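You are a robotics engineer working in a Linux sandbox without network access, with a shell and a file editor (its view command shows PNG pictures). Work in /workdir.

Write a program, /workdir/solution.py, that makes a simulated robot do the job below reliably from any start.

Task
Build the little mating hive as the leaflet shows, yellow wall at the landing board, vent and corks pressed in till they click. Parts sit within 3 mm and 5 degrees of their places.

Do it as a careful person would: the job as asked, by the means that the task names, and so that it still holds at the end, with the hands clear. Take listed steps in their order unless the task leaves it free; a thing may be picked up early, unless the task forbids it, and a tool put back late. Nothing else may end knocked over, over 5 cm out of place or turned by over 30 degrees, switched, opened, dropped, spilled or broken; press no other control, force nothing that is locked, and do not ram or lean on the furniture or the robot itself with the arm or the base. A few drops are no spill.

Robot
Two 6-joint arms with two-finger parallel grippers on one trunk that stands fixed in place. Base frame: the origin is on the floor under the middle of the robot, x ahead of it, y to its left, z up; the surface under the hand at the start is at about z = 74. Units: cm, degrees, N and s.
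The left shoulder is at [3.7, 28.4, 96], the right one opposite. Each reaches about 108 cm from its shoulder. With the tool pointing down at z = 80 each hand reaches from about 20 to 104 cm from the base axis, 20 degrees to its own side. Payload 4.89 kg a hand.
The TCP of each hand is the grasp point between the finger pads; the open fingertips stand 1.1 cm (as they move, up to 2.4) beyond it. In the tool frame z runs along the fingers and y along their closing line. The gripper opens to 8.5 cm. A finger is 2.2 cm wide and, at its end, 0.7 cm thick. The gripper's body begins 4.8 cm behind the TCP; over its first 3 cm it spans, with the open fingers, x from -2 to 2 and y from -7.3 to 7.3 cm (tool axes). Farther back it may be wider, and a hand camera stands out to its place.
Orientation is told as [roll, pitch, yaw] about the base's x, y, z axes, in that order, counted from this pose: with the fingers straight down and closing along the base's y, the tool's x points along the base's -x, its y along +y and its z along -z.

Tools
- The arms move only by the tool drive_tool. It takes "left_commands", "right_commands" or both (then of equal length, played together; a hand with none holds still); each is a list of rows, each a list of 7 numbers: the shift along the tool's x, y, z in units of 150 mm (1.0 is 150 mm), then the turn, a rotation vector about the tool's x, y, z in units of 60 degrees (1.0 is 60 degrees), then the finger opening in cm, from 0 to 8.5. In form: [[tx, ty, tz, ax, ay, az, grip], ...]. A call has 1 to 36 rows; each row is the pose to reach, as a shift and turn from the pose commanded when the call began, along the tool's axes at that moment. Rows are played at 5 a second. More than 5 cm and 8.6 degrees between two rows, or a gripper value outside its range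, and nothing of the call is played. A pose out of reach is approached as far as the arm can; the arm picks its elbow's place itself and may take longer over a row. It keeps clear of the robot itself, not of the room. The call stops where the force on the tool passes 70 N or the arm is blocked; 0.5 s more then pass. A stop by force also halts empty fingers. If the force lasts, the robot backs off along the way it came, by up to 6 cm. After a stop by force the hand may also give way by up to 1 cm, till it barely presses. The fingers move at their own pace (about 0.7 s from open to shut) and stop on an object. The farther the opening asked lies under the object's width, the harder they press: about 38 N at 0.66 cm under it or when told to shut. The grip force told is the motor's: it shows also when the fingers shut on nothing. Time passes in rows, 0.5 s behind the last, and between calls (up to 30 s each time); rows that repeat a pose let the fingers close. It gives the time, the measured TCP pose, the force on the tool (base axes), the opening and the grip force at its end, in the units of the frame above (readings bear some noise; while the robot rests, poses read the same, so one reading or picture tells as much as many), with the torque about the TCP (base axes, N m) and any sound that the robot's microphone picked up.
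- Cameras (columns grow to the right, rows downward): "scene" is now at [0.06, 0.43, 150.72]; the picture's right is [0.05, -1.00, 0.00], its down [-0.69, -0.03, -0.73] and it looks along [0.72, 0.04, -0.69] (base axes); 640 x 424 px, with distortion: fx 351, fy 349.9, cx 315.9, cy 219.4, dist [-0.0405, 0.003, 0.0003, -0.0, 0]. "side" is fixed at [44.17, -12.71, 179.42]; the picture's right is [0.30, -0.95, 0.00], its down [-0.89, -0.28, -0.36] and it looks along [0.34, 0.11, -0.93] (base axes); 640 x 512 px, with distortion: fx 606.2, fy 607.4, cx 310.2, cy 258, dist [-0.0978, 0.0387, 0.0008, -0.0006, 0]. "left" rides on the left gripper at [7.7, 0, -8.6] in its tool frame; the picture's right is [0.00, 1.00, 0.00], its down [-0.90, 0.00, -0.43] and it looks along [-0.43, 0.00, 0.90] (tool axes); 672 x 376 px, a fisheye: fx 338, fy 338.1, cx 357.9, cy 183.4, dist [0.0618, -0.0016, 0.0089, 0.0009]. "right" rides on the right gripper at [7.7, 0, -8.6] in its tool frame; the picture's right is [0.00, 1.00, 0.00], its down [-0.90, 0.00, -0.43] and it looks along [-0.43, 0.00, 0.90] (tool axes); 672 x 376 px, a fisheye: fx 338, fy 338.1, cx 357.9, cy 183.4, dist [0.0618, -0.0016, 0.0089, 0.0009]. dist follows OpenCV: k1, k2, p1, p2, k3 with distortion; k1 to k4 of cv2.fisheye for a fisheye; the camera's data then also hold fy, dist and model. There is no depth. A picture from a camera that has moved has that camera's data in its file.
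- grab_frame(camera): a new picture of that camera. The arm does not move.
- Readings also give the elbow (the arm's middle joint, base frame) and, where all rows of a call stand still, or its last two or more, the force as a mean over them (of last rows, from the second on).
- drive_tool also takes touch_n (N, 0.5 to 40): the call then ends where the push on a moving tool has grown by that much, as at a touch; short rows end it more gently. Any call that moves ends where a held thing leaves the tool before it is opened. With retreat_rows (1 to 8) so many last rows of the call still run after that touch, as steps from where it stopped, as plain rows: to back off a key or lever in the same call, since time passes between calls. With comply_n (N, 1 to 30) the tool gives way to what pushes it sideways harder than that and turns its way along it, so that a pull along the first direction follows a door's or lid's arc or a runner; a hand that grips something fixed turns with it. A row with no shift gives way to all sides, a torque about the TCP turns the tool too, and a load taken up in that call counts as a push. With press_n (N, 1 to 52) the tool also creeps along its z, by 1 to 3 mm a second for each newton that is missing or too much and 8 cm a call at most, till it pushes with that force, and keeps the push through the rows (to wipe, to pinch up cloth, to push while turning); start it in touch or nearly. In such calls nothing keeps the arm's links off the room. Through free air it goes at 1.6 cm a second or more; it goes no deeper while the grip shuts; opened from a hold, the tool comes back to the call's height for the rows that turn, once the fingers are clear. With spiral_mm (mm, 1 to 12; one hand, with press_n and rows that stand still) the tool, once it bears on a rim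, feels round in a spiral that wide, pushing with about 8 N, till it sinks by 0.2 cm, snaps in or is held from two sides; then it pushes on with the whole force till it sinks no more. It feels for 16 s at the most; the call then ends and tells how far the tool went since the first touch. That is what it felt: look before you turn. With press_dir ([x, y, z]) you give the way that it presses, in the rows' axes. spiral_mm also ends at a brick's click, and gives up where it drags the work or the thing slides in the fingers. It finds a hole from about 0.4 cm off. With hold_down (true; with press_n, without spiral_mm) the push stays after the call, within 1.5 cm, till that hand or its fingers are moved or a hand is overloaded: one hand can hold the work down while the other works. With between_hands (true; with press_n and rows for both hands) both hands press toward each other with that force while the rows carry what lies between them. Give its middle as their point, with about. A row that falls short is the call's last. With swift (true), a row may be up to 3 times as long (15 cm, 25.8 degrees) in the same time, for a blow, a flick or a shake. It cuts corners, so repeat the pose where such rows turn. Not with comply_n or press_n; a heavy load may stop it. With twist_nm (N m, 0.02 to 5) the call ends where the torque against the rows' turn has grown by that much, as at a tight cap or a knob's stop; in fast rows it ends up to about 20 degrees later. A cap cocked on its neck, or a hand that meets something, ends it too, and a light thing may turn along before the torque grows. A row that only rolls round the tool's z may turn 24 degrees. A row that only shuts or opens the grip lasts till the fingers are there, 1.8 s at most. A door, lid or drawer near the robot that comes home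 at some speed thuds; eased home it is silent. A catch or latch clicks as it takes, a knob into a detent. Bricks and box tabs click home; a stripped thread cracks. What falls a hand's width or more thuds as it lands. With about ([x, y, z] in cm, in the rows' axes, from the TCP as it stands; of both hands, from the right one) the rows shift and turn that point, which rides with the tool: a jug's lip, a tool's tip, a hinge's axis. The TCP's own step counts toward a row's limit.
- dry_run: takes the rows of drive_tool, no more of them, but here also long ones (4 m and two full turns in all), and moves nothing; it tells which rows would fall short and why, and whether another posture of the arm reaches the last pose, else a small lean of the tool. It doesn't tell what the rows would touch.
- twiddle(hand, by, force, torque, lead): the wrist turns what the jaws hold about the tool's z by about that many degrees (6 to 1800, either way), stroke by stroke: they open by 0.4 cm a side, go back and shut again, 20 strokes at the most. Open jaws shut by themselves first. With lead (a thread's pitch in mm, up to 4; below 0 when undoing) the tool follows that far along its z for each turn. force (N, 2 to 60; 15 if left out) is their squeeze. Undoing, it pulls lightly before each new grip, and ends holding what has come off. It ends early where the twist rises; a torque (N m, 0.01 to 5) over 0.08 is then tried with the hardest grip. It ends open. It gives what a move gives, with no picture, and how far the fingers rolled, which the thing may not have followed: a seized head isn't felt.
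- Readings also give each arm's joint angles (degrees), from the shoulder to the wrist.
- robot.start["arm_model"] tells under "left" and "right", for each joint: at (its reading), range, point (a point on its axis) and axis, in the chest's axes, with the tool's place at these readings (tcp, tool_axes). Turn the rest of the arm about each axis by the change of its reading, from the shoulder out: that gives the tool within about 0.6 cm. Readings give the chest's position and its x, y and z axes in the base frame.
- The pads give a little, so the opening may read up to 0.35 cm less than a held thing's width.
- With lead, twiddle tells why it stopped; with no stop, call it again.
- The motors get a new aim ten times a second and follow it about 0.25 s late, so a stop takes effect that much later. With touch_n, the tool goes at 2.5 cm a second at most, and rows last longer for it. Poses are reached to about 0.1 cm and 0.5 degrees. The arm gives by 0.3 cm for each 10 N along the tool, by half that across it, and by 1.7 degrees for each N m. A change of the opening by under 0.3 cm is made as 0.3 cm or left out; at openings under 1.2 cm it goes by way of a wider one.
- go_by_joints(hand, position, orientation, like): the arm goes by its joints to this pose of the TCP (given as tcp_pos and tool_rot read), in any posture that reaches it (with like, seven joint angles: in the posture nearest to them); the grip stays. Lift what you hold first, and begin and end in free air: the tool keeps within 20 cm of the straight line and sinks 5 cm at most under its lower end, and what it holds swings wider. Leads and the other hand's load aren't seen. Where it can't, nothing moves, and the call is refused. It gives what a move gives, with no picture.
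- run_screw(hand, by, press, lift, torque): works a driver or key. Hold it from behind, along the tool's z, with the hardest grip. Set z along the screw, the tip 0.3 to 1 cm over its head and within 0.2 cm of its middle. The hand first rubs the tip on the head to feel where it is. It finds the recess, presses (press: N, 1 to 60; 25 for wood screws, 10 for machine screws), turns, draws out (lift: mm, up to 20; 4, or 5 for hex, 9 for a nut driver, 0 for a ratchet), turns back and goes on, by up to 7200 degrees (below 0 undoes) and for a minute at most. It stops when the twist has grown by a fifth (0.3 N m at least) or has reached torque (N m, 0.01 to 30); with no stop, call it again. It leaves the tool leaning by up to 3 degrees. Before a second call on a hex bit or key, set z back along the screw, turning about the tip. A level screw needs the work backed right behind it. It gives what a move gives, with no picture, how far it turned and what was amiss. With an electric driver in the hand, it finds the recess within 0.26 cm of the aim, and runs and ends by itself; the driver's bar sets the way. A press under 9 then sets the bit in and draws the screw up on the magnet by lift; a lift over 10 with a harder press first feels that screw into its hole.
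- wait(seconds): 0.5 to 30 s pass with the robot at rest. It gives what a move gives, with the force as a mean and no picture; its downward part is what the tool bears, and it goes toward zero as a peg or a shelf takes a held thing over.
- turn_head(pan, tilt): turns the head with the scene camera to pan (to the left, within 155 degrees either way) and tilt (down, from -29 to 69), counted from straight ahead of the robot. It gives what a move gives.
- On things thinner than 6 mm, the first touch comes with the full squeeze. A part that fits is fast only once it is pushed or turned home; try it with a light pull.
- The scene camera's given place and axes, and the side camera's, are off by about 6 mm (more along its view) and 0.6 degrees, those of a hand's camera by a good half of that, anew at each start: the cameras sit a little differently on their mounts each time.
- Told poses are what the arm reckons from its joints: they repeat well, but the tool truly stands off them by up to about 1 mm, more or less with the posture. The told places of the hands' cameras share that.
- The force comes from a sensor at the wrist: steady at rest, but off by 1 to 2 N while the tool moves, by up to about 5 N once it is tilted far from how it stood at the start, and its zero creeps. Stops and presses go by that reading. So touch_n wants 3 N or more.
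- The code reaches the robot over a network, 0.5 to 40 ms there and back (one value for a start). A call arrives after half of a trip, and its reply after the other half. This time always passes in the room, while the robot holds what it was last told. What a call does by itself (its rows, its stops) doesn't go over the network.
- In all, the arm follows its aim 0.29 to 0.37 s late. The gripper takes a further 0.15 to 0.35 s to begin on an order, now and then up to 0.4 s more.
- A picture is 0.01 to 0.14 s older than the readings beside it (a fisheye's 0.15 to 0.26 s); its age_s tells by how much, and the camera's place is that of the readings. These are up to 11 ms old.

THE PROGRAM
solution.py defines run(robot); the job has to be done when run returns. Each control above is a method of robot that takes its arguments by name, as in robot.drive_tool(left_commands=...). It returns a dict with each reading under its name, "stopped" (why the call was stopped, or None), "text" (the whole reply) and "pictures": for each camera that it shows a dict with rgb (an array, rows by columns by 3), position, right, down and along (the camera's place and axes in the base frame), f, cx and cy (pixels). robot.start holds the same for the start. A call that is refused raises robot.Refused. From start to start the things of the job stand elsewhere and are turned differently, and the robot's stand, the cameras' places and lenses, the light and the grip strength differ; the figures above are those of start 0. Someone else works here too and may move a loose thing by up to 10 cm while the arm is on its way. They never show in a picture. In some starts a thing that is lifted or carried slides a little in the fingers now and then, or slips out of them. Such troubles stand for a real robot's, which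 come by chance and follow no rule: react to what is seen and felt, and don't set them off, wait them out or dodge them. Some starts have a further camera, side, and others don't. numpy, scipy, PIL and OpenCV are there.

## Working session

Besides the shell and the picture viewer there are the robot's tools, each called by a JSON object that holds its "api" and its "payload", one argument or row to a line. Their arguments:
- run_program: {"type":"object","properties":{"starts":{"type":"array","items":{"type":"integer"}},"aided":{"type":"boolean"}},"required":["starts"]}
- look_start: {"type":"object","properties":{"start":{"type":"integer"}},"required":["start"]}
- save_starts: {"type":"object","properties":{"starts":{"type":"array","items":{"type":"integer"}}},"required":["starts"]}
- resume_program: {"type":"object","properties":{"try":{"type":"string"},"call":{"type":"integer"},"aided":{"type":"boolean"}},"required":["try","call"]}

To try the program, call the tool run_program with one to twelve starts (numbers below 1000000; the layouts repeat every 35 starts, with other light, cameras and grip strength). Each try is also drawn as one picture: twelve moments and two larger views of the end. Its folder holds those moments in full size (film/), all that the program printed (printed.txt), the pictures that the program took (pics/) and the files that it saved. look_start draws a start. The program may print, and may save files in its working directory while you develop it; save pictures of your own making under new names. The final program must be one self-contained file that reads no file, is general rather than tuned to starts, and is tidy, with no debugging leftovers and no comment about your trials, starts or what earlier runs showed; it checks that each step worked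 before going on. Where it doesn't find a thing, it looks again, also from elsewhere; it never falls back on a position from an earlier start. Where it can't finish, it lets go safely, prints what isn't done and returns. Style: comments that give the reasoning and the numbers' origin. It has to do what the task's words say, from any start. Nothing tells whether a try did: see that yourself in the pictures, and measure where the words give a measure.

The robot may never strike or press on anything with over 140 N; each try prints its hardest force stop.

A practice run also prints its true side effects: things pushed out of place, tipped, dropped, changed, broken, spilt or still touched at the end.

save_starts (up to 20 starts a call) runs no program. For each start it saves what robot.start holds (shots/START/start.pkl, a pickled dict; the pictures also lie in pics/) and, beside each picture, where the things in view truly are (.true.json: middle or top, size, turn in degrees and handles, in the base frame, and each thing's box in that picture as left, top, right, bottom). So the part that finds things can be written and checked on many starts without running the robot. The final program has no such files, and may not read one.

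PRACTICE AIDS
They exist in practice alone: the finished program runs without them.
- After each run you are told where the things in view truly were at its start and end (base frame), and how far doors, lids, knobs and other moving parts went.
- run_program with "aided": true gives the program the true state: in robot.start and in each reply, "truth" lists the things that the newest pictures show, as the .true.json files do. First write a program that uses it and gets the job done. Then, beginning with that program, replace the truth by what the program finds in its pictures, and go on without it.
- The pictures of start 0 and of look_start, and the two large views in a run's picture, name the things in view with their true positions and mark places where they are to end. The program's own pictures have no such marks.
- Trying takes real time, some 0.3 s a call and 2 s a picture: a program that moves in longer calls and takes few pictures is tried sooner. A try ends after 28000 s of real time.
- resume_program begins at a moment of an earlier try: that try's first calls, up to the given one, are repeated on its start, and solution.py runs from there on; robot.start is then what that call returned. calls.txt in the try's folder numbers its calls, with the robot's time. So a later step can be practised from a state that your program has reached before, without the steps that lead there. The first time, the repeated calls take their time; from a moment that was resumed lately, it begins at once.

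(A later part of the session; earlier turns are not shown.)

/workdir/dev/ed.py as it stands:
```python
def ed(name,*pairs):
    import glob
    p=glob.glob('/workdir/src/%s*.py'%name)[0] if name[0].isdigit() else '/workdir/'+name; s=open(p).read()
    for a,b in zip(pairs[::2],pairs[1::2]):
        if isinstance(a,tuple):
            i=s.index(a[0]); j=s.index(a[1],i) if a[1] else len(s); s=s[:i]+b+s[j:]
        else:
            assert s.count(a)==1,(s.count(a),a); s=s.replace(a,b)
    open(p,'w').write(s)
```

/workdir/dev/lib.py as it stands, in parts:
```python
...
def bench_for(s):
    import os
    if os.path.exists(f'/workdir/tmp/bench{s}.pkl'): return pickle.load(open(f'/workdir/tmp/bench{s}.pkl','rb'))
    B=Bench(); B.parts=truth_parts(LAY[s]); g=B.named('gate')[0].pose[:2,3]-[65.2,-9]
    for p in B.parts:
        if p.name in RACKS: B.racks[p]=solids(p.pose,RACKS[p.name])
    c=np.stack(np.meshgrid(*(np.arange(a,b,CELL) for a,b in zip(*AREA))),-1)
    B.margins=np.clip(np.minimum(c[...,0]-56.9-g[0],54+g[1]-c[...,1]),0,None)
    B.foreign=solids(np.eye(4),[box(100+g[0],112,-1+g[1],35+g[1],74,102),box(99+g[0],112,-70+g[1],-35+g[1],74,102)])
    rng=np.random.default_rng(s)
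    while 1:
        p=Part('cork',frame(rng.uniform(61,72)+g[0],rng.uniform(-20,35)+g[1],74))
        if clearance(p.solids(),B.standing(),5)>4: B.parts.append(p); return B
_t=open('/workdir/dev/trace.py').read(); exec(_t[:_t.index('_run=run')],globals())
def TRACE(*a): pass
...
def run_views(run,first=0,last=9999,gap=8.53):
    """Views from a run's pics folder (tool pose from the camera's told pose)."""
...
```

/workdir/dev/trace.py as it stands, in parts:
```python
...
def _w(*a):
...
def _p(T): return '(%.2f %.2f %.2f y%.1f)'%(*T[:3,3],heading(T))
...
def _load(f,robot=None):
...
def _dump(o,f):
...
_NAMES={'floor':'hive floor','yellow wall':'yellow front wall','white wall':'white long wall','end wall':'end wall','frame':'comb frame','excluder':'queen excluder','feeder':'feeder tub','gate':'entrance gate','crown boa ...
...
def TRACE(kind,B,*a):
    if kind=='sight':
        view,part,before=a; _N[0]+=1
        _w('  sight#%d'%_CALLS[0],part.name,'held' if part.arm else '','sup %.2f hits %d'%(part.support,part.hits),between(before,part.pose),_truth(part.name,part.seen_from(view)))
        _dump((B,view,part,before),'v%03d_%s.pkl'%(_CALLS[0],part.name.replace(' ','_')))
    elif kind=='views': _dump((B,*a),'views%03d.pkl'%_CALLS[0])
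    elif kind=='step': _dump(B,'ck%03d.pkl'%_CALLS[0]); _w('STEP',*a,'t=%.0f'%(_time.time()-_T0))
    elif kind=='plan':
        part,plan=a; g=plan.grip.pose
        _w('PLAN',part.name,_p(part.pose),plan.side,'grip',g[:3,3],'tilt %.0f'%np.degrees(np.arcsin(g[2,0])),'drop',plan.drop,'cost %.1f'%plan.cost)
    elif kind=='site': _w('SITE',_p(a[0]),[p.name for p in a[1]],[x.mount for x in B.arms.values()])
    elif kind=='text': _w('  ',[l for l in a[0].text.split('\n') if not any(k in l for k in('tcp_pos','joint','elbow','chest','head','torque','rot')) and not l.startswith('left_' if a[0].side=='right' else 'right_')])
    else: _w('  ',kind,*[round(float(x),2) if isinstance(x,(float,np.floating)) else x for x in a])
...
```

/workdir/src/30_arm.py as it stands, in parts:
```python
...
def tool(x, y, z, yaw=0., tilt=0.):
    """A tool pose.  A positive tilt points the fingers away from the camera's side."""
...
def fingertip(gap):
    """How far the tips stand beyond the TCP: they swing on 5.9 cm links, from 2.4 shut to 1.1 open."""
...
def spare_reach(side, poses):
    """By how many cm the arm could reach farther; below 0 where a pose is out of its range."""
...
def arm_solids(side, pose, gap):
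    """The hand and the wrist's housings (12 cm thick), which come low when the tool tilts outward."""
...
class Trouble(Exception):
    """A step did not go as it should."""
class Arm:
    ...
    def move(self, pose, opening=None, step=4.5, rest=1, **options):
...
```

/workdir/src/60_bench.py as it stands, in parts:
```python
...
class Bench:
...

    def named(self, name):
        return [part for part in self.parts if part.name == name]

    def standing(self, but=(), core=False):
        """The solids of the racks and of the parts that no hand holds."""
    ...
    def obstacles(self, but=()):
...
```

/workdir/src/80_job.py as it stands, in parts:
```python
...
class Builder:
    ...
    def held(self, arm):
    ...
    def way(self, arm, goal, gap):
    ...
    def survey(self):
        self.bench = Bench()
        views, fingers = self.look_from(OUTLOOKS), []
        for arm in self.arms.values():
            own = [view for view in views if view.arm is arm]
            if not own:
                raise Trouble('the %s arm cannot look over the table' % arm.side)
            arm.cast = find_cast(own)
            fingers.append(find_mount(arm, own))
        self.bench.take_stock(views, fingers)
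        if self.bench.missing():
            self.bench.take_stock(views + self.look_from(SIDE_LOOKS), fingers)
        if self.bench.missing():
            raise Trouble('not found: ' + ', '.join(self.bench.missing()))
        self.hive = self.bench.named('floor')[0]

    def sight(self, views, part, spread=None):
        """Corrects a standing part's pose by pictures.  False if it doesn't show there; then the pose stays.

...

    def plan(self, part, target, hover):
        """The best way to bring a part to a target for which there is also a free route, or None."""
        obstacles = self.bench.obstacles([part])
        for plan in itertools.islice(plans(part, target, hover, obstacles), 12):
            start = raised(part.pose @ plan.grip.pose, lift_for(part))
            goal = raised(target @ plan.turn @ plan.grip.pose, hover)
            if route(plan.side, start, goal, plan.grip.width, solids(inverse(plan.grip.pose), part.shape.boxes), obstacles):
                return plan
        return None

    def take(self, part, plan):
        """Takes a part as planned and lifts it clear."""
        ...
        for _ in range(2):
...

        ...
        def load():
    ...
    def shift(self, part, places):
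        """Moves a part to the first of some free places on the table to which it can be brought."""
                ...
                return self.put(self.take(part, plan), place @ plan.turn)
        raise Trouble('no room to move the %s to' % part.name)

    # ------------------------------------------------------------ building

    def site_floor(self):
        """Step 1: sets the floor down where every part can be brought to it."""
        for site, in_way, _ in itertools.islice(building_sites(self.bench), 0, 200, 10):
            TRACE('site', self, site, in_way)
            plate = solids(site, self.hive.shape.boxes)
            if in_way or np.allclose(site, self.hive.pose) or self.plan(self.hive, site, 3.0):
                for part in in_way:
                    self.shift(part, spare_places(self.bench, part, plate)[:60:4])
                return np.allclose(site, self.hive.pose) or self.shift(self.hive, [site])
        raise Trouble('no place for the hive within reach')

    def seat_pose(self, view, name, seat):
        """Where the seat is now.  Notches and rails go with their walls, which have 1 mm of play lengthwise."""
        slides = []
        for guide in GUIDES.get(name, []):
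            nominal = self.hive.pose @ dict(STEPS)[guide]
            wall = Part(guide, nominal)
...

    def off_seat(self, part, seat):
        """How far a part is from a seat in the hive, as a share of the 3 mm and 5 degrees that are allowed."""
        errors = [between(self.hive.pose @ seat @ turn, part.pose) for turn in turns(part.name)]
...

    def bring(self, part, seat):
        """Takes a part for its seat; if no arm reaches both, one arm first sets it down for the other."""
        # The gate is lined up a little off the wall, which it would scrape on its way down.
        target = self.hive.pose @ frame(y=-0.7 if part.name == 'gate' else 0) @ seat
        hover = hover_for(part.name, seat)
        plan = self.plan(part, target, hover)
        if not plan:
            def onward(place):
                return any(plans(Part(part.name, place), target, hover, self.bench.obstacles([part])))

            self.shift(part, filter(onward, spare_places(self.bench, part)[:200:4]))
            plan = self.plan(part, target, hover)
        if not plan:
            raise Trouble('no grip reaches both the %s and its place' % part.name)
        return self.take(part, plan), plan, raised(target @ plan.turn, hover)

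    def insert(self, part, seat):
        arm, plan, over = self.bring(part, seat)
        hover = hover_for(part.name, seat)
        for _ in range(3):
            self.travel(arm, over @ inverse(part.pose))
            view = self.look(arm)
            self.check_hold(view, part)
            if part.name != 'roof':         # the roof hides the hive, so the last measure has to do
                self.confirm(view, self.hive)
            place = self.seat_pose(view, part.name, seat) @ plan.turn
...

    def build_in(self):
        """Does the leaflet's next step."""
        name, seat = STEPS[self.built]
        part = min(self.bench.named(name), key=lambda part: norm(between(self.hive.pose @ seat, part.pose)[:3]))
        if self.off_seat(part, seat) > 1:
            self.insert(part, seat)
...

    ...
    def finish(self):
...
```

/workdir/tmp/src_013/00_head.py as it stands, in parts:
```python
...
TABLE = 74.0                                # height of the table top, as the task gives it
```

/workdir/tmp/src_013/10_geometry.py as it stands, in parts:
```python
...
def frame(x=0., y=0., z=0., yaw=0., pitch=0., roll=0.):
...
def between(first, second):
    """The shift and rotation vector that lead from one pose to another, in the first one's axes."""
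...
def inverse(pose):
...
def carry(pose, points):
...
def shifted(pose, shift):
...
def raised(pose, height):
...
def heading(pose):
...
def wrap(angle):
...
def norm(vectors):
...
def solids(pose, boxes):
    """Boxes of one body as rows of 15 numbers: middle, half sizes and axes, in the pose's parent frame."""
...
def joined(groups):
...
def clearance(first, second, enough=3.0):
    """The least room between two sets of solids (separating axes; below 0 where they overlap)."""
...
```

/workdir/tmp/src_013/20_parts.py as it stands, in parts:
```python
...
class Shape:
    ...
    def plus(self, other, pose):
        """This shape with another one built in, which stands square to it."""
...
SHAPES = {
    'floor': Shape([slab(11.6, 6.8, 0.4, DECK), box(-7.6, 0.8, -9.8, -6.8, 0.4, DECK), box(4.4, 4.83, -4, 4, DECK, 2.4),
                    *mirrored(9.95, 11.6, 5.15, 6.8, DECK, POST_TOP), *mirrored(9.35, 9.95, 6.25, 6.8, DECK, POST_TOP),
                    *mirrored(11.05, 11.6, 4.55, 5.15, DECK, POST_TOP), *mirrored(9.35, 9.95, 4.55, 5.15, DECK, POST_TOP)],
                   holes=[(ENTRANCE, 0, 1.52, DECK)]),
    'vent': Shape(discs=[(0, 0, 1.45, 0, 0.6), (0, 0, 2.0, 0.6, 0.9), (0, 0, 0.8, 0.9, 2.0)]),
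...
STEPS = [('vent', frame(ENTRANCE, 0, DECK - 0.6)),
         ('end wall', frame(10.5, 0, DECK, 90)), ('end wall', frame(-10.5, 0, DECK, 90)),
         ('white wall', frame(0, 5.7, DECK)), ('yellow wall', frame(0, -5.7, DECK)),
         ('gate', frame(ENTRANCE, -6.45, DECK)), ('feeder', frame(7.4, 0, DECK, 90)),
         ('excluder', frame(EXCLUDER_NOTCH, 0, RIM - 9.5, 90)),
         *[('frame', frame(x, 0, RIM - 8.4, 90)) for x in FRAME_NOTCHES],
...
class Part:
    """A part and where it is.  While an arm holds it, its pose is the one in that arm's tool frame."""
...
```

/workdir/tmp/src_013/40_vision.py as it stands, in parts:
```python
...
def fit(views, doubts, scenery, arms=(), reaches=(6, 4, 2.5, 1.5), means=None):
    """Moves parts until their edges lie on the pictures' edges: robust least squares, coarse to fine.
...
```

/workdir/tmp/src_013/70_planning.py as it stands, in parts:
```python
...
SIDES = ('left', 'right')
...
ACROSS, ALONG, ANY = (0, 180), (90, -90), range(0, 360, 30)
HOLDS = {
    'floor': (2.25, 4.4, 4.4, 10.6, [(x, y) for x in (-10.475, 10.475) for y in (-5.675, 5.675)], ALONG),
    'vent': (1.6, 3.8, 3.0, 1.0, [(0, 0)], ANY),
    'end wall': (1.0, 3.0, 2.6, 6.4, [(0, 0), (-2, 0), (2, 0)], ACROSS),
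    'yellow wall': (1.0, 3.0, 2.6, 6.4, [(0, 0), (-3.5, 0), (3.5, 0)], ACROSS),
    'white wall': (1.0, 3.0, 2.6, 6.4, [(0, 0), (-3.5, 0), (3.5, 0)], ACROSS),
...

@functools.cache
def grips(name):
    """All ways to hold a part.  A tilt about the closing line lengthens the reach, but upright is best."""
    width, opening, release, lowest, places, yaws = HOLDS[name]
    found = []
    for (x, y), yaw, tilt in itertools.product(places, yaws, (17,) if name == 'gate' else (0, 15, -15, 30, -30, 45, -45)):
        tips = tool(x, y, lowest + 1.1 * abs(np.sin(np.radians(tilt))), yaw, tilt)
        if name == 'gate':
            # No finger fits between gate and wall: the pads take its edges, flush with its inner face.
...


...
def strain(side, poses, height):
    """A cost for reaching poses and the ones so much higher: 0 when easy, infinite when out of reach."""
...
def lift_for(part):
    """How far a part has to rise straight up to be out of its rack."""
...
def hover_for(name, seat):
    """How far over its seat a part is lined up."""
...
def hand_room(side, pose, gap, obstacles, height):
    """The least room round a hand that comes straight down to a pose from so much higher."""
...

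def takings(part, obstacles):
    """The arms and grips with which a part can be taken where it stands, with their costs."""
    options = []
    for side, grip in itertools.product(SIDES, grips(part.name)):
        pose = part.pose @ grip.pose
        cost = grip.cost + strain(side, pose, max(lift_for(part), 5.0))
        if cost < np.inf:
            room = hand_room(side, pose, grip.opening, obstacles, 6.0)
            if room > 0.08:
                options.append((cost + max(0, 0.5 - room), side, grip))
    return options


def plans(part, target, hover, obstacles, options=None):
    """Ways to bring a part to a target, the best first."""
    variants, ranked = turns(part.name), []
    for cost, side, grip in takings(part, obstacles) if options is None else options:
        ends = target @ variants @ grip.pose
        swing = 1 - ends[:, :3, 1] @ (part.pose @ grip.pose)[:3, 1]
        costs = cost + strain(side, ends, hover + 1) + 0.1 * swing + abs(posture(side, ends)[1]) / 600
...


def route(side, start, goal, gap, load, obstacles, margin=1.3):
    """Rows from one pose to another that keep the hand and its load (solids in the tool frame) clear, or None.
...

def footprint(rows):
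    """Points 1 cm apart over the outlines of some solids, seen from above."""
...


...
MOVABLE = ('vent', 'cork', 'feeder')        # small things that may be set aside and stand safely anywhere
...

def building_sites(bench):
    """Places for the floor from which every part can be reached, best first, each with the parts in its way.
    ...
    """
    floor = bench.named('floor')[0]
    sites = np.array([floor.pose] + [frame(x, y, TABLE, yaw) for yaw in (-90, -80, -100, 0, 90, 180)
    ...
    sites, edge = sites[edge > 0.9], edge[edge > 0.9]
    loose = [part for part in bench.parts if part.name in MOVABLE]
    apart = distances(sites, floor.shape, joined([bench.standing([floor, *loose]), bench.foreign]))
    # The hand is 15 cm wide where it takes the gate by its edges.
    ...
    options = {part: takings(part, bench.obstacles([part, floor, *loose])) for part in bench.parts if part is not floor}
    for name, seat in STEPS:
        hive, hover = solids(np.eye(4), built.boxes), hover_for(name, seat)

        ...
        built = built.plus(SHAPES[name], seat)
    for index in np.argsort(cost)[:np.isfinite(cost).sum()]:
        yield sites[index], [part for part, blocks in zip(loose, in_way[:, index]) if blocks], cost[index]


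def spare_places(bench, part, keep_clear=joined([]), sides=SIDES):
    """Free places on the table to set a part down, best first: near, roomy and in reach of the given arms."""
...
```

```bash
cd /workdir; cat > tmp/e.py <<'E'
import sys; sys.path.insert(0,'dev')
from ed import ed
ed('30',"STRETCH = 80.0                              # upper arm and forearm make 81.7; the elbow keeps a bend","STRETCH = 81.4                              # upper arm and forearm make 81.7; the elbow keeps a bend")
ed('70','1 - spare / 4)','1 - spare / 5)','.min() > -0.5 and','.min() > -0.2 and')
E
./py tmp/e.py; cat > tmp/q.py <<'E'
from lib import *
import lib
B=lib._load('runs/013_start8/ck056.pkl')
v=B.bench.named('vent')[0]
ob=B.bench.obstacles([v])
for side in ['right']:
  for tilt in range(21,50,3):
    o=[]
    for yaw in range(-40,75,10):
        pose=v.pose@frame(yaw=-heading(v.pose))@tool(0,0,1+1.1*np.sin(np.radians(tilt)),yaw,tilt)@frame(z=-fingertip(1.6))
        for fl in (0,180):
            P=pose@frame(yaw=fl)
            r=min(spare_reach(side,P),spare_reach(side,raised(P,5))); h=hand_room(side,P,3.8,ob,6)
            if r>-.3 and h>-.6: o.append('%d/%d:r%.1f s%.1f'%(yaw,fl,r,h))
    print(side,tilt,o)
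E
./py tmp/q.py
```

```text
right 21 []
right 24 []
right 27 []
right 30 ['0/180:r0.3 s-0.1', '40/180:r0.5 s-0.1']
right 33 ['-10/0:r0.2 s0.3', '-10/180:r0.2 s0.3', '0/180:r0.1 s-0.5', '40/180:r1.4 s-0.6', '50/180:r0.5 s-0.3']
right 36 ['-10/0:r0.9 s-0.3', '-10/180:r0.9 s-0.3', '50/180:r1.2 s-0.6']
right 39 []
right 42 []
right 45 []
right 48 []
```

```bash
cd /workdir; cat > tmp/e.py <<'E'
import sys; sys.path.insert(0,'dev')
from ed import ed
ed('70',"'floor': (2.25, 4.4, 4.4, 10.6,","'floor': (2.25, 4.4, 4.4, 11.35,",
('@functools.cache\ndef grips(name)','        tips = tool(x, y, lowest'),'''@functools.cache
def grips(name, fine=False):
    """All ways to hold a part.  A tilt about the closing line lengthens the reach, but upright is best."""
    width, opening, release, lowest, places, yaws = HOLDS[name]
    tilts = (17,) if name == 'gate' else range(-45, 46, 3 if fine else 15)
    found = []
    for (x, y), yaw, tilt in itertools.product(places, range(0, 360, 5) if fine and yaws is ANY else yaws, tilts):
''',
('def takings(part','def plans(part'),'''def takings(part, obstacles):
    """The arms and grips with which a part can be taken where it stands, with their costs.

    At the end of the reach or in a tight corner, only a grip between the usual ones may fit.
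    """
    options = []
    for choice in (grips(part.name), grips(part.name, fine=True)):
        poses = part.pose @ np.array([grip.pose for grip in choice])
        for side in SIDES:
            for grip, pose, cost in zip(choice, poses, strain(side, poses, max(lift_for(part), 5.0))):
                room = hand_room(side, pose, grip.opening, obstacles, 6.0) if cost < np.inf else 0
                if room > 0.08:
                    options.append((grip.cost + cost + max(0, 0.5 - room), side, grip))
        if options:
            break
    return options


''',
'def plans(part, target, hover, obstacles, options=None):','def plans(part, target, hover, obstacles):',
' in takings(part, obstacles) if options is None else options:',' in takings(part, obstacles):',
'def footprint(rows):','''def best_plan(part, target, hover, obstacles):
    """The best way to bring a part to a target for which there is also a free route, or None."""
    for plan in itertools.islice(plans(part, target, hover, obstacles), 12):
        start = raised(part.pose @ plan.grip.pose, lift_for(part))
        goal = raised(target @ plan.turn @ plan.grip.pose, hover)
        if route(plan.side, start, goal, plan.grip.width, solids(inverse(plan.grip.pose), part.shape.boxes), obstacles):
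            return plan
    return None


def target_for(name, seat, hive):
    """Where a part is brought to.  The gate keeps a little off the wall, which it would scrape on its way down."""
    return hive.pose @ frame(y=-0.7 if name == 'gate' else 0) @ seat


def footprint(rows):''',
("def building_sites(bench):","    floor = bench.named('floor')[0]"),'''def workable(bench, site, in_way, steps):
    """Goes through the steps in thought, with the floor at a site: can every part be brought to it?"""
    if not all(takings(part, bench.obstacles([part])) for part in in_way):
        return False
    trial, hive = copy.copy(bench), Part('floor', site, bench.named('floor')[0].shape)
    trial.parts = [part for part in bench.parts if part.name != 'floor' and part not in in_way] + [hive]
    for name, seat in steps:
        part = trial.nearest(name, site @ seat)
        if part:
            obstacles = trial.obstacles([part, *trial.named(*MOVABLE)])
            if not (takings(part, obstacles) if name in MOVABLE else
                    best_plan(part, target_for(name, seat, hive), hover_for(name, seat), obstacles)):
                return False
            trial.parts.remove(part)
        hive.shape = hive.shape.plus(SHAPES[name], seat)
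    return True


def building_sites(bench, steps):
    """Places for the floor from which every part can be reached, best first, each with the parts in its way.

    The racks lie within the right arm's reach and the covers within the left one's, and the floor
    mostly stands too far out for both; so it is moved to where the two arms' reaches overlap.
    """
''',
"    loose = [part for part in bench.parts if part.name in MOVABLE]\n","    loose = bench.named(*MOVABLE)\n",
"    for name, seat in STEPS:\n        hive, hover","    for name, seat in steps:\n        hive, hover",
("    for index in np.argsort(cost)[:np.isfinite(cost).sum()]:\n        yield sites","def spare_places"),'''    for _ in range(40):
        if not np.isfinite(cost).any():
            return
        site, blocking = sites[cost.argmin()], [part for part, blocks in zip(loose, in_way[:, cost.argmin()]) if blocks]
        if workable(bench, site, blocking, steps):
            yield site, blocking
        cost[norm(sites[:, :2, 3] - site[:2, 3]) + abs(wrap(heading(sites) - heading(site))) / 5 < 2.2] = np.inf


''')
ed('60','''    def named(self, name):
        return [part for part in self.parts if part.name == name]
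''','''    def named(self, *names):
        return [part for part in self.parts if part.name in names]

    def nearest(self, name, pose):
        return min(self.named(name), key=lambda part: norm(part.pose[:3, 3] - pose[:3, 3]), default=None)
''')
ed('80',('    def plan(self, part','    def take(self'),'''    def plan(self, part, target, hover, but=()):
        return best_plan(part, target, hover, self.bench.obstacles([part, *but]))

''',
('    def site_floor(self)','    def seat_pose'),'''    def site_floor(self):
        """Step 1: sets the floor down where every part can be brought to it."""
        for site, in_way in building_sites(self.bench, STEPS[self.built:]):
            TRACE('site', self, site, in_way)
            stays = np.allclose(site, self.hive.pose)
            if stays or self.plan(self.hive, site, 3.0, self.bench.named(*MOVABLE)):
                plate = solids(site, self.hive.shape.boxes)
                for part in in_way:
                    self.shift(part, spare_places(self.bench, part, plate)[:60:4])
                if not stays:
                    self.clear_way(self.hive, site, 3.0)
                    self.shift(self.hive, [site])
                return
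        raise Trouble('no place for the hive within reach')

''',
'''        raise Trouble('no room to move the %s to' % part.name)
''','''        raise Trouble('no room to move the %s to' % part.name)

    def clear_way(self, part, target, hover):
        """Sets aside the small things that keep the hand from bringing a part to a target."""
        loose = [other for other in self.bench.named(*MOVABLE) if other is not part]
        plan = None if self.plan(part, target, hover) else self.plan(part, target, hover, loose)
        if plan:
            needed = joined([solids(target, part.shape.boxes)] + [arm_solids(plan.side, pose @ plan.grip.pose, plan.grip.opening)
                                                                  for pose in (part.pose, target @ plan.turn)])
            for other in loose:
                if clearance(other.solids(), needed) < 1.5:
                    self.shift(other, spare_places(self.bench, other, needed[needed[:, 2] < TABLE + 20])[:60:4])
''',
("    def bring(self, part, seat)","        return self.take(part, plan), plan"),'''    def bring(self, part, seat):
        """Takes a part for its seat.  If no arm reaches both, the part or else the hive is moved first."""
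        target, hover = target_for(part.name, seat, self.hive), hover_for(part.name, seat)

        def onward(place):
            return any(plans(Part(part.name, place), target, hover, self.bench.obstacles([part])))

        self.clear_way(part, target, hover)
        plan = self.plan(part, target, hover)
        if not plan:
            if part.name in MOVABLE:
                self.shift(part, filter(onward, spare_places(self.bench, part)[:200:4]))
            else:
                self.site_floor()
            target = target_for(part.name, seat, self.hive)
            self.clear_way(part, target, hover)
            plan = self.plan(part, target, hover)
        if not plan:
            raise Trouble('no grip reaches both the %s and its place' % part.name)
''',
'''        view = self.look(arm)
        self.confirm(view, self.hive)
        if part.name in SNAP''','''        view = self.look(arm)
        if part.name != 'roof':
            self.confirm(view, self.hive)
        if part.name in SNAP''',
"        part = min(self.bench.named(name), key=lambda part: norm(between(self.hive.pose @ seat, part.pose)[:3]))\n","        part = self.bench.nearest(name, self.hive.pose @ seat)\n",
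'"""How far a part is from a seat in the hive, as a share of the 3 mm and 5 degrees that are allowed."""',
'"""How far a part is from a seat, as a share of the allowed 5 degrees and 3 mm (with 0.5 mm for the measure\'s error)."""')
E
./py tmp/e.py; cat > dev/sim.py <<'E'
"""dev: planning-only simulation (perfect perception), python dev/sim.py LAYOUT|ckfile [seed]"""
from lib import *
import lib
class SimArm(Arm):
    def __init__(s,side,B):
        s.side,s.B=side,B; s.holding=0.; s.heard=set(); s.aim=s.pose=tool(55,25 if side=='left' else -25,108); s.opening=s.gap=8.5; s.stopped=None
    def play(s,poses,opening=None,**o):
        if opening is not None: s.opening=s.gap=opening
        for p in poses:
            d=between(s.aim,p); assert norm(d[:3])<5 and norm(d[3:])<8.6,d
            if spare_reach(s.side,p)<-.45: s.B.notes.append('REACH %.1f'%spare_reach(s.side,p))
            s.aim=s.pose=p
        if 'press_n' in o: s.heard.add('snap')
        return True
    def grasp(s,w): s.holding=s.gap=w; return True
class Sim(Builder):
    def __init__(s,bench):
        s.bench=bench; s.arms={k:SimArm(k,s) for k in SIDES}; s.hive=bench.named('floor')[0]; s.built=0; s.astray=[]; s.notes=[]
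    def look(s,arm): return None
    def confirm(s,*a): pass
    def check_hold(s,*a): pass
    def recheck(s): raise SystemError
    def seat_pose(s,v,n,seat): return s.hive.pose@seat
    def lower(s,arm,goal): arm.move(goal); return 0
    def feel_in(s,arm,seat,e,drop=0): arm.move(raised(seat,drop)@inverse(s.held(arm).pose)); return True
    def take(s,part,plan):
        g=plan.grip.pose; t=np.degrees(np.arccos(-g[2,2]))
        if s.built>=len(STEPS) or STEPS[s.built][0]!=part.name or t>20 or plan.drop or plan.cost>3: s.notes.append('%s:%s%.0f%s/%.1f'%(part.name[:5],plan.side[0],t,' d%.1f'%plan.drop if plan.drop else '',plan.cost))
        return Builder.take(s,part,plan)
def bench(a,seed):
    B=bench_for(int(a)) if a.isdigit() else lib._load(a).bench
    if seed:
        rng=np.random.default_rng(seed); L=B.named('floor','cork','vent','feeder','crown board','roof')
        while 1:
            p=L[rng.integers(len(L))]; d=rng.normal(size=2); d*=rng.uniform(4,10)/norm(d); T=shifted(p.pose,[*d,0])@frame(yaw=rng.uniform(-10,10))
            if clearance(solids(T,p.shape.boxes),joined([B.standing([p]),B.foreign]))>1 and B.room(carry(T,p.shape.edges[:,0])).min()>.5 and T[0,3]<98: p.pose=p.home=T; print('moved',p.name,T[:2,3],end=' '); break
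    return B
if __name__=='__main__':
  seed=int(sys.argv[1])
  for a in sys.argv[2:]:
    S=Sim(bench(a,seed and seed+int(a))); t=time.time()
    try:
        S.site_floor(); t1=time.time()-t; S.notes.append('site '+lib._p(S.hive.pose)+' %.0fs'%t1)
        while S.built<len(STEPS): S.build_in()
        S.finish(); r='ok'
    except Trouble as e: r='FAIL '+str(e)
    print(a,r,'%.0fs'%(time.time()-t),*S.notes,flush=True)
E
(./py dev/sim.py 0 $(seq 0 2 34) > tmp/s0.txt 2>&1 &  ./py dev/sim.py 0 $(seq 1 2 34) > tmp/s1.txt 2>&1; wait); cat tmp/s0.txt tmp/s1.txt | sort -n
```

```text
                                   ^^^^^^^^^
                                   ^^^^^^^^^
                     ~~~~~~~~~~~~^^^^^^^^^^^^^^^^^^^^^^^^^
                     ~~~~~~~~~~~~^^^^^^^^^^^^^^^^^^^^^^^^^
    S.site_floor(); t1=time.time()-t; S.notes.append('site '+lib._p(S.hive.pose)+' %.0fs'%t1)
    S.site_floor(); t1=time.time()-t; S.notes.append('site '+lib._p(S.hive.pose)+' %.0fs'%t1)
    cost = norm(places[:, :2, 3] - part.home[:2, 3]) / 30 + np.where(apart > ELBOW_ROOM - 1, np.maximum(0, 7 - apart), np.inf)
    cost = norm(places[:, :2, 3] - part.home[:2, 3]) / 30 + np.where(apart > ELBOW_ROOM - 1, np.maximum(0, 7 - apart), np.inf)
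    self.shift(part, spare_places(self.bench, part, plate)[:60:4])
    self.shift(part, spare_places(self.bench, part, plate)[:60:4])
    ~~~~~~~~~~~~^^
    ~~~~~~~~~~~~^^
  File "/workdir/dev/sim.py", line 43, in <module>
  File "/workdir/dev/sim.py", line 43, in <module>
  File "/workdir/src/70_planning.py", line 274, in spare_places
  File "/workdir/src/70_planning.py", line 274, in spare_places
  File "/workdir/src/80_job.py", line 350, in site_floor
  File "/workdir/src/80_job.py", line 350, in site_floor
AttributeError: 'Part' object has no attribute 'home'
AttributeError: 'Part' object has no attribute 'home'
Traceback (most recent call last):
Traceback (most recent call last):
```

```bash
cd /workdir; python3 - <<'E'
s=open('dev/lib.py').read()
s=s.replace("""    if os.path.exists(f'/workdir/tmp/bench{s}.pkl'): return pickle.load(open(f'/workdir/tmp/bench{s}.pkl','rb'))
""","""    for f in sorted(glob.glob(f'/workdir/runs/*_start{s}/surveyed.pkl'))[-1:]: return _load(f).bench
    if os.path.exists(f'/workdir/tmp/bench{s}.pkl'):
        B=pickle.load(open(f'/workdir/tmp/bench{s}.pkl','rb'))
        for p in B.parts: p.home,p.grip,p.clicked=p.pose,None,False
        return B
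""")
open('dev/lib.py','w').write(s)
s=open('dev/trace.py').read()
s=s.replace("""    elif kind=='views':""","""    elif kind=='surveyed': _dump(B,'surveyed.pkl'); _w('SURVEY',[x.mount for x in B.arms.values()],['%s %.2f'%(p.name[:4],p.support) for p in B.bench.parts])
    elif kind=='off seat':
        th=_TRUTH[0]; th=th and (th['things'] if isinstance(th,dict) else th); name,seat=STEPS[B.built]; e=''
        fl=[t for t in th or [] if t['name']=='hive floor']; ts=[t for t in th or [] if t['name']==_NAMES[name]]
        if fl and ts:
            F=frame(*fl[0]['centre'],fl[0]['yaw'])@frame(0,1.5,-6.9); sh=SHAPES[name]; c=carry(seat,(sh.low+sh.high)/2)
            t=min(ts,key=lambda t:norm(carry(inverse(F),t['centre'])-c)); e='TRUE %s yaw %.1f tilt %s'%(carry(inverse(F),t['centre'])-c,(t['yaw']-fl[0]['yaw']+45)%90-45,t.get('tilt'))
        _w('   off seat %.2f'%a[0],name,e)
    elif kind=='views':""")
s=s.replace("""[p.name for p in a[1]],[x.mount for x in B.arms.values()])""","""[p.name for p in a[1]])""")
open('dev/trace.py','w').write(s)
s=open('src/80_job.py').read()
s=s.replace("""        self.hive = self.bench.named('floor')[0]

""","""        self.hive = self.bench.named('floor')[0]
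        TRACE('surveyed', self)

""")
open('src/80_job.py','w').write(s)
E
(./py dev/sim.py 0 $(seq 0 2 34) > tmp/s0.txt 2>&1 &  ./py dev/sim.py 0 $(seq 1 2 34) > tmp/s1.txt 2>&1; wait); cat tmp/s0.txt tmp/s1.txt | sort -n
```

```text
                                                        ^^^^^^^^^
                                                        ^^^^^^^^^
                              ~~~~~~~~~~^^
                              ~~~~~~~~~~^^
        ~~~~~~~~~~~~~^^^^^^^^^^^
        ~~~~~~~~~~~~~^^^^^^^^^^^
    TRACE('pressed', self, arm.pose[2, 3] - goal[2, 3], arm.force, arm.heard)
    TRACE('pressed', self, arm.pose[2, 3] - goal[2, 3], arm.force, arm.heard)
    if (self.press_in(arm, goal) if part.name in SNAP_FITS else
    if (self.press_in(arm, goal) if part.name in SNAP_FITS else
    self.insert(part, seat)
    self.insert(part, seat)
    while S.built<len(STEPS): S.build_in()
    while S.built<len(STEPS): S.build_in()
    ~~~~~~~~~~~^^^^^^^^^^^^
    ~~~~~~~~~~~^^^^^^^^^^^^
  File "/workdir/dev/sim.py", line 44, in <module>
  File "/workdir/dev/sim.py", line 44, in <module>
  File "/workdir/src/80_job.py", line 283, in press_in
  File "/workdir/src/80_job.py", line 283, in press_in
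  File "/workdir/src/80_job.py", line 409, in insert
  File "/workdir/src/80_job.py", line 409, in insert
  File "/workdir/src/80_job.py", line 431, in build_in
  File "/workdir/src/80_job.py", line 431, in build_in
AttributeError: 'SimArm' object has no attribute 'force'
AttributeError: 'SimArm' object has no attribute 'force'
Traceback (most recent call last):
Traceback (most recent call last):
```

```bash
cd /workdir; sed -i 's/s.opening=s.gap=8.5; s.stopped=None/s.opening=s.gap=8.5; s.stopped=s.force=None/' dev/sim.py; export OMP_NUM_THREADS=1 OPENBLAS_NUM_THREADS=1;
(./py dev/sim.py 0 $(seq 0 2 34) > tmp/s0.txt 2>&1 &  ./py dev/sim.py 0 $(seq 1 2 34) > tmp/s1.txt 2>&1; wait); cat tmp/s0.txt tmp/s1.txt | sort -n | cut -c1-250
```

```text
  g=plan.grip.pose; t=np.degrees(np.arccos(-g[2,2]))
/workdir/dev/sim.py:27: RuntimeWarning: invalid value encountered in arccos
0 ok 17s cork:l0/0.0 floor:r0/0.2 site (71.00 6.50 74.00 y180.0) 10s exclu:r0 d0.5/0.5 frame:r15 d0.5/1.7 frame:r0 d0.5/1.3 frame:r0 d0.5/0.8 frame:r0 d0.5/0.5
1 ok 17s cork:r0/0.0 floor:r0/0.2 site (71.00 6.50 74.00 y180.0) 10s exclu:r0 d0.5/0.5 frame:r15 d0.5/1.7 frame:r0 d0.5/1.2 frame:r0 d0.5/0.8 frame:r0 d0.5/0.5
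2 ok 14s feede:r0/0.2 floor:r0/0.2 site (72.00 6.50 74.00 y180.0) 7s vent:l30/2.8 exclu:r0 d0.5/0.5 frame:r15 d0.5/1.8 frame:r15 d0.5/1.3 frame:r0 d0.5/0.9 frame:r0 d0.5/0.5
3 ok 16s floor:l0/0.0 site (66.00 11.00 74.00 y-90.0) 8s exclu:r0 d0.5/0.5 frame:r0 d0.5/1.3 frame:r0 d0.5/0.8 frame:r0 d0.5/0.7 frame:r0 d0.5/0.4
4 ok 16s feede:l0/0.1 cork:r15/0.6 floor:l0/0.3 site (71.00 20.00 74.00 y0.0) 9s exclu:r15 d0.5/2.0 frame:r0 d0.5/1.3 frame:r15 d0.5/1.4 frame:r15 d0.5/1.4 frame:r15 d0.5/1.6
5 ok 16s cork:l0/0.0 floor:r0/0.2 site (71.00 6.50 74.00 y180.0) 9s exclu:r0 d0.5/0.5 frame:r15 d0.5/1.7 frame:r0 d0.5/1.3 frame:r0 d0.5/0.8 frame:r0 d0.5/0.5
6 ok 17s floor:l0/0.0 site (66.00 -19.00 74.00 y-90.0) 10s exclu:r0 d0.5/0.5 frame:r0 d0.5/1.2 frame:r0 d0.5/1.0 frame:r0 d0.5/0.7 frame:r0 d0.5/0.3
7 ok 16s feede:r0/0.0 floor:r0/0.3 site (66.00 -28.00 74.00 y-90.0) 9s exclu:r0 d0.5/0.5 frame:r0 d0.5/0.8 frame:r0 d0.5/0.7 frame:r0 d0.5/0.3 frame:r0 d0.5/0.5
8 ok 15s cork:r0/0.0 floor:r0/0.1 site (71.00 6.50 74.00 y180.0) 8s vent:r33/4.1 exclu:r0 d0.5/0.5 frame:r15 d0.5/1.7 frame:r0 d0.5/1.3 frame:r0 d0.5/0.8 frame:r0 d0.5/0.5
9 ok 14s feede:r0/0.1 floor:l0/0.1 site (71.00 -25.00 74.00 y-90.0) 7s exclu:r0 d0.5/0.5 frame:r15 d0.5/1.3 frame:r15 d0.5/1.2 frame:r15 d0.5/1.2 frame:r15 d0.5/0.8
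10 ok 15s feede:r0/0.2 cork:l0/0.0 cork:r0/0.0 floor:l15/0.8 site (75.00 6.50 74.00 y180.0) 8s end w:r30/4.0 exclu:r0 d0.5/0.5 frame:r15 d0.5/2.3 frame:r15 d0.5/1.6 frame:r15 d0.5/1.3 frame:r0 d0.5/1.0
11 ok 15s cork:r0/0.0 floor:l0/0.2 site (71.00 6.50 74.00 y180.0) 9s exclu:r0 d0.5/0.5 frame:r15 d0.5/1.7 frame:r0 d0.5/1.3 frame:r0 d0.5/0.7 frame:r0 d0.5/0.5
12 ok 14s feede:l0/0.2 floor:r0/0.5 site (65.00 -28.00 74.00 y-90.0) 8s exclu:r0 d0.5/0.5 frame:r0 d0.5/0.7 frame:r0 d0.5/0.6 frame:r0 d0.5/0.6 frame:r0 d0.5/0.3
13 ok 19s feede:r0/0.0 floor:l0/0.0 site (65.00 -13.00 74.00 y-90.0) 11s exclu:r0 d0.5/0.5 frame:r15 d0.5/1.3 frame:r15 d0.5/1.2 frame:r0 d0.5/1.0 frame:r0 d0.5/0.5
14 ok 15s cork:l0/0.0 floor:l0/0.3 site (70.00 6.50 74.00 y180.0) 9s exclu:r0 d0.5/0.5 frame:r15 d0.5/1.5 frame:r0 d0.5/1.1 frame:r0 d0.5/0.8 frame:r0 d0.5/0.5
15 ok 14s feede:r0/0.0 floor:l0/0.1 site (65.00 -19.00 74.00 y-90.0) 8s exclu:r0 d0.5/0.5 frame:r0 d0.5/0.9 frame:r0 d0.5/0.7 frame:r0 d0.5/0.7 frame:r0 d0.5/0.3
16 ok 12s floor:l0/0.2 site (75.00 11.00 74.00 y180.0) 7s end w:r30/4.4 exclu:r0 d0.5/0.7 frame:r30 d0.5/3.7 frame:r15 d0.5/2.1 frame:r15 d0.5/1.6 frame:r15 d0.5/1.0
17 ok 15s feede:r0/0.1 floor:l0/0.1 site (65.00 -19.00 74.00 y-90.0) 9s exclu:r0 d0.5/0.5 frame:r0 d0.5/0.9 frame:r0 d0.5/0.7 frame:r0 d0.5/0.7 frame:r0 d0.5/0.3
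18 ok 14s feede:r0/0.1 floor:l0/0.1 site (65.00 -19.00 74.00 y-90.0) 8s exclu:r0 d0.5/0.5 frame:r0 d0.5/0.9 frame:r0 d0.5/0.7 frame:r0 d0.5/0.7 frame:r0 d0.5/0.3
19 ok 16s floor:l0/0.1 site (65.00 -14.50 74.00 y-90.0) 9s exclu:r0 d0.5/0.5 frame:r15 d0.5/1.3 frame:r15 d0.5/1.2 frame:r0 d0.5/1.0 frame:r0 d0.5/0.5
20 ok 14s cork:l0/0.0 floor:l0/0.2 site (71.00 11.00 74.00 y180.0) 8s exclu:r0 d0.5/0.4 frame:r15 d0.5/2.1 frame:r15 d0.5/1.4 frame:r0 d0.5/1.3 frame:r0 d0.5/0.5
21 ok 14s cork:l0/0.0 floor:l0/0.2 site (71.00 11.00 74.00 y180.0) 8s exclu:r0 d0.5/0.4 frame:r15 d0.5/2.1 frame:r15 d0.5/1.4 frame:r0 d0.5/1.3 frame:r0 d0.5/0.5
22 ok 12s feede:r0/0.0 floor:r0/0.6 site (70.00 -28.00 74.00 y-90.0) 6s exclu:r0 d0.5/0.5 frame:r15 d0.5/1.3 frame:r15 d0.5/1.2 frame:r15 d0.5/1.1 frame:r0 d0.5/0.8
23 ok 18s feede:r0/0.1 floor:l0/0.3 site (65.00 -13.00 74.00 y-90.0) 11s exclu:r0 d0.5/0.5 frame:r15 d0.5/1.3 frame:r15 d0.5/1.2 frame:r0 d0.5/1.0 frame:r0 d0.5/0.5
24 ok 15s floor:l0/0.2 site (71.00 6.50 74.00 y180.0) 8s exclu:r0 d0.5/0.5 frame:r15 d0.5/1.6 frame:r0 d0.5/1.3 frame:r0 d0.5/0.8 frame:r0 d0.5/0.5
25 ok 15s feede:r0/0.0 floor:l0/0.1 site (65.00 -28.00 74.00 y-90.0) 9s exclu:r0 d0.5/0.5 frame:r0 d0.5/0.7 frame:r0 d0.5/0.6 frame:r0 d0.5/0.3 frame:r0 d0.5/0.5
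26 ok 14s floor:r0/0.1 site (71.00 14.00 74.00 y0.0) 7s exclu:r15 d0.5/1.3 frame:r0 d0.5/0.9 frame:r0 d0.5/0.8 frame:r0 d0.5/1.1 frame:r15 d0.5/1.0
27 ok 16s feede:r0/0.1 floor:l0/0.0 site (65.00 -14.50 74.00 y-90.0) 10s exclu:r0 d0.5/0.5 frame:r0 d0.5/1.2 frame:r0 d0.5/0.9 frame:r0 d0.5/0.7 frame:r0 d0.5/0.4
28 ok 14s feede:r0/0.1 floor:l0/0.0 site (65.00 -19.00 74.00 y-90.0) 8s exclu:r0 d0.5/0.5 frame:r0 d0.5/0.9 frame:r0 d0.5/0.7 frame:r0 d0.5/0.7 frame:r0 d0.5/0.3
29 ok 18s cork:l0/0.0 floor:l0/0.0 site (65.00 11.00 74.00 y-90.0) 9s exclu:r0 d0.5/0.5 frame:r0 d0.5/1.2 frame:r0 d0.5/0.7 frame:r0 d0.5/0.7 frame:r0 d0.5/0.4 cork:l21/1.4
30 ok 15s floor:l0/0.1 site (65.00 -22.00 74.00 y-90.0) 8s exclu:r0 d0.5/0.5 frame:r0 d0.5/1.0 frame:r0 d0.5/0.7 frame:r0 d0.5/0.3 frame:r0 d0.5/0.8
31 ok 14s feede:r0/0.1 floor:l0/0.1 site (65.00 -28.00 74.00 y-90.0) 8s exclu:r0 d0.5/0.5 frame:r0 d0.5/0.7 frame:r0 d0.5/0.6 frame:r0 d0.5/0.6 frame:r0 d0.5/0.3
32 ok 16s feede:r0/0.1 floor:l0/0.0 site (65.00 -14.50 74.00 y-90.0) 9s exclu:r0 d0.5/0.5 frame:r0 d0.5/1.2 frame:r0 d0.5/0.9 frame:r0 d0.5/0.7 frame:r0 d0.5/0.4
33 ok 14s floor:l0/0.1 site (65.00 -19.00 74.00 y-90.0) 8s exclu:r0 d0.5/0.5 frame:r0 d0.5/0.9 frame:r0 d0.5/0.7 frame:r0 d0.5/0.7 frame:r0 d0.5/0.3
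34 ok 16s cork:l0/0.0 floor:l0/0.1 site (65.00 11.00 74.00 y-90.0) 9s exclu:r0 d0.5/0.5 frame:r0 d0.5/1.2 frame:r0 d0.5/0.7 frame:r0 d0.5/0.7 frame:r0 d0.5/0.4
```

```bash
cd /workdir
./py dev/build.py dev/trace.py
```

```text
1782 lines
```

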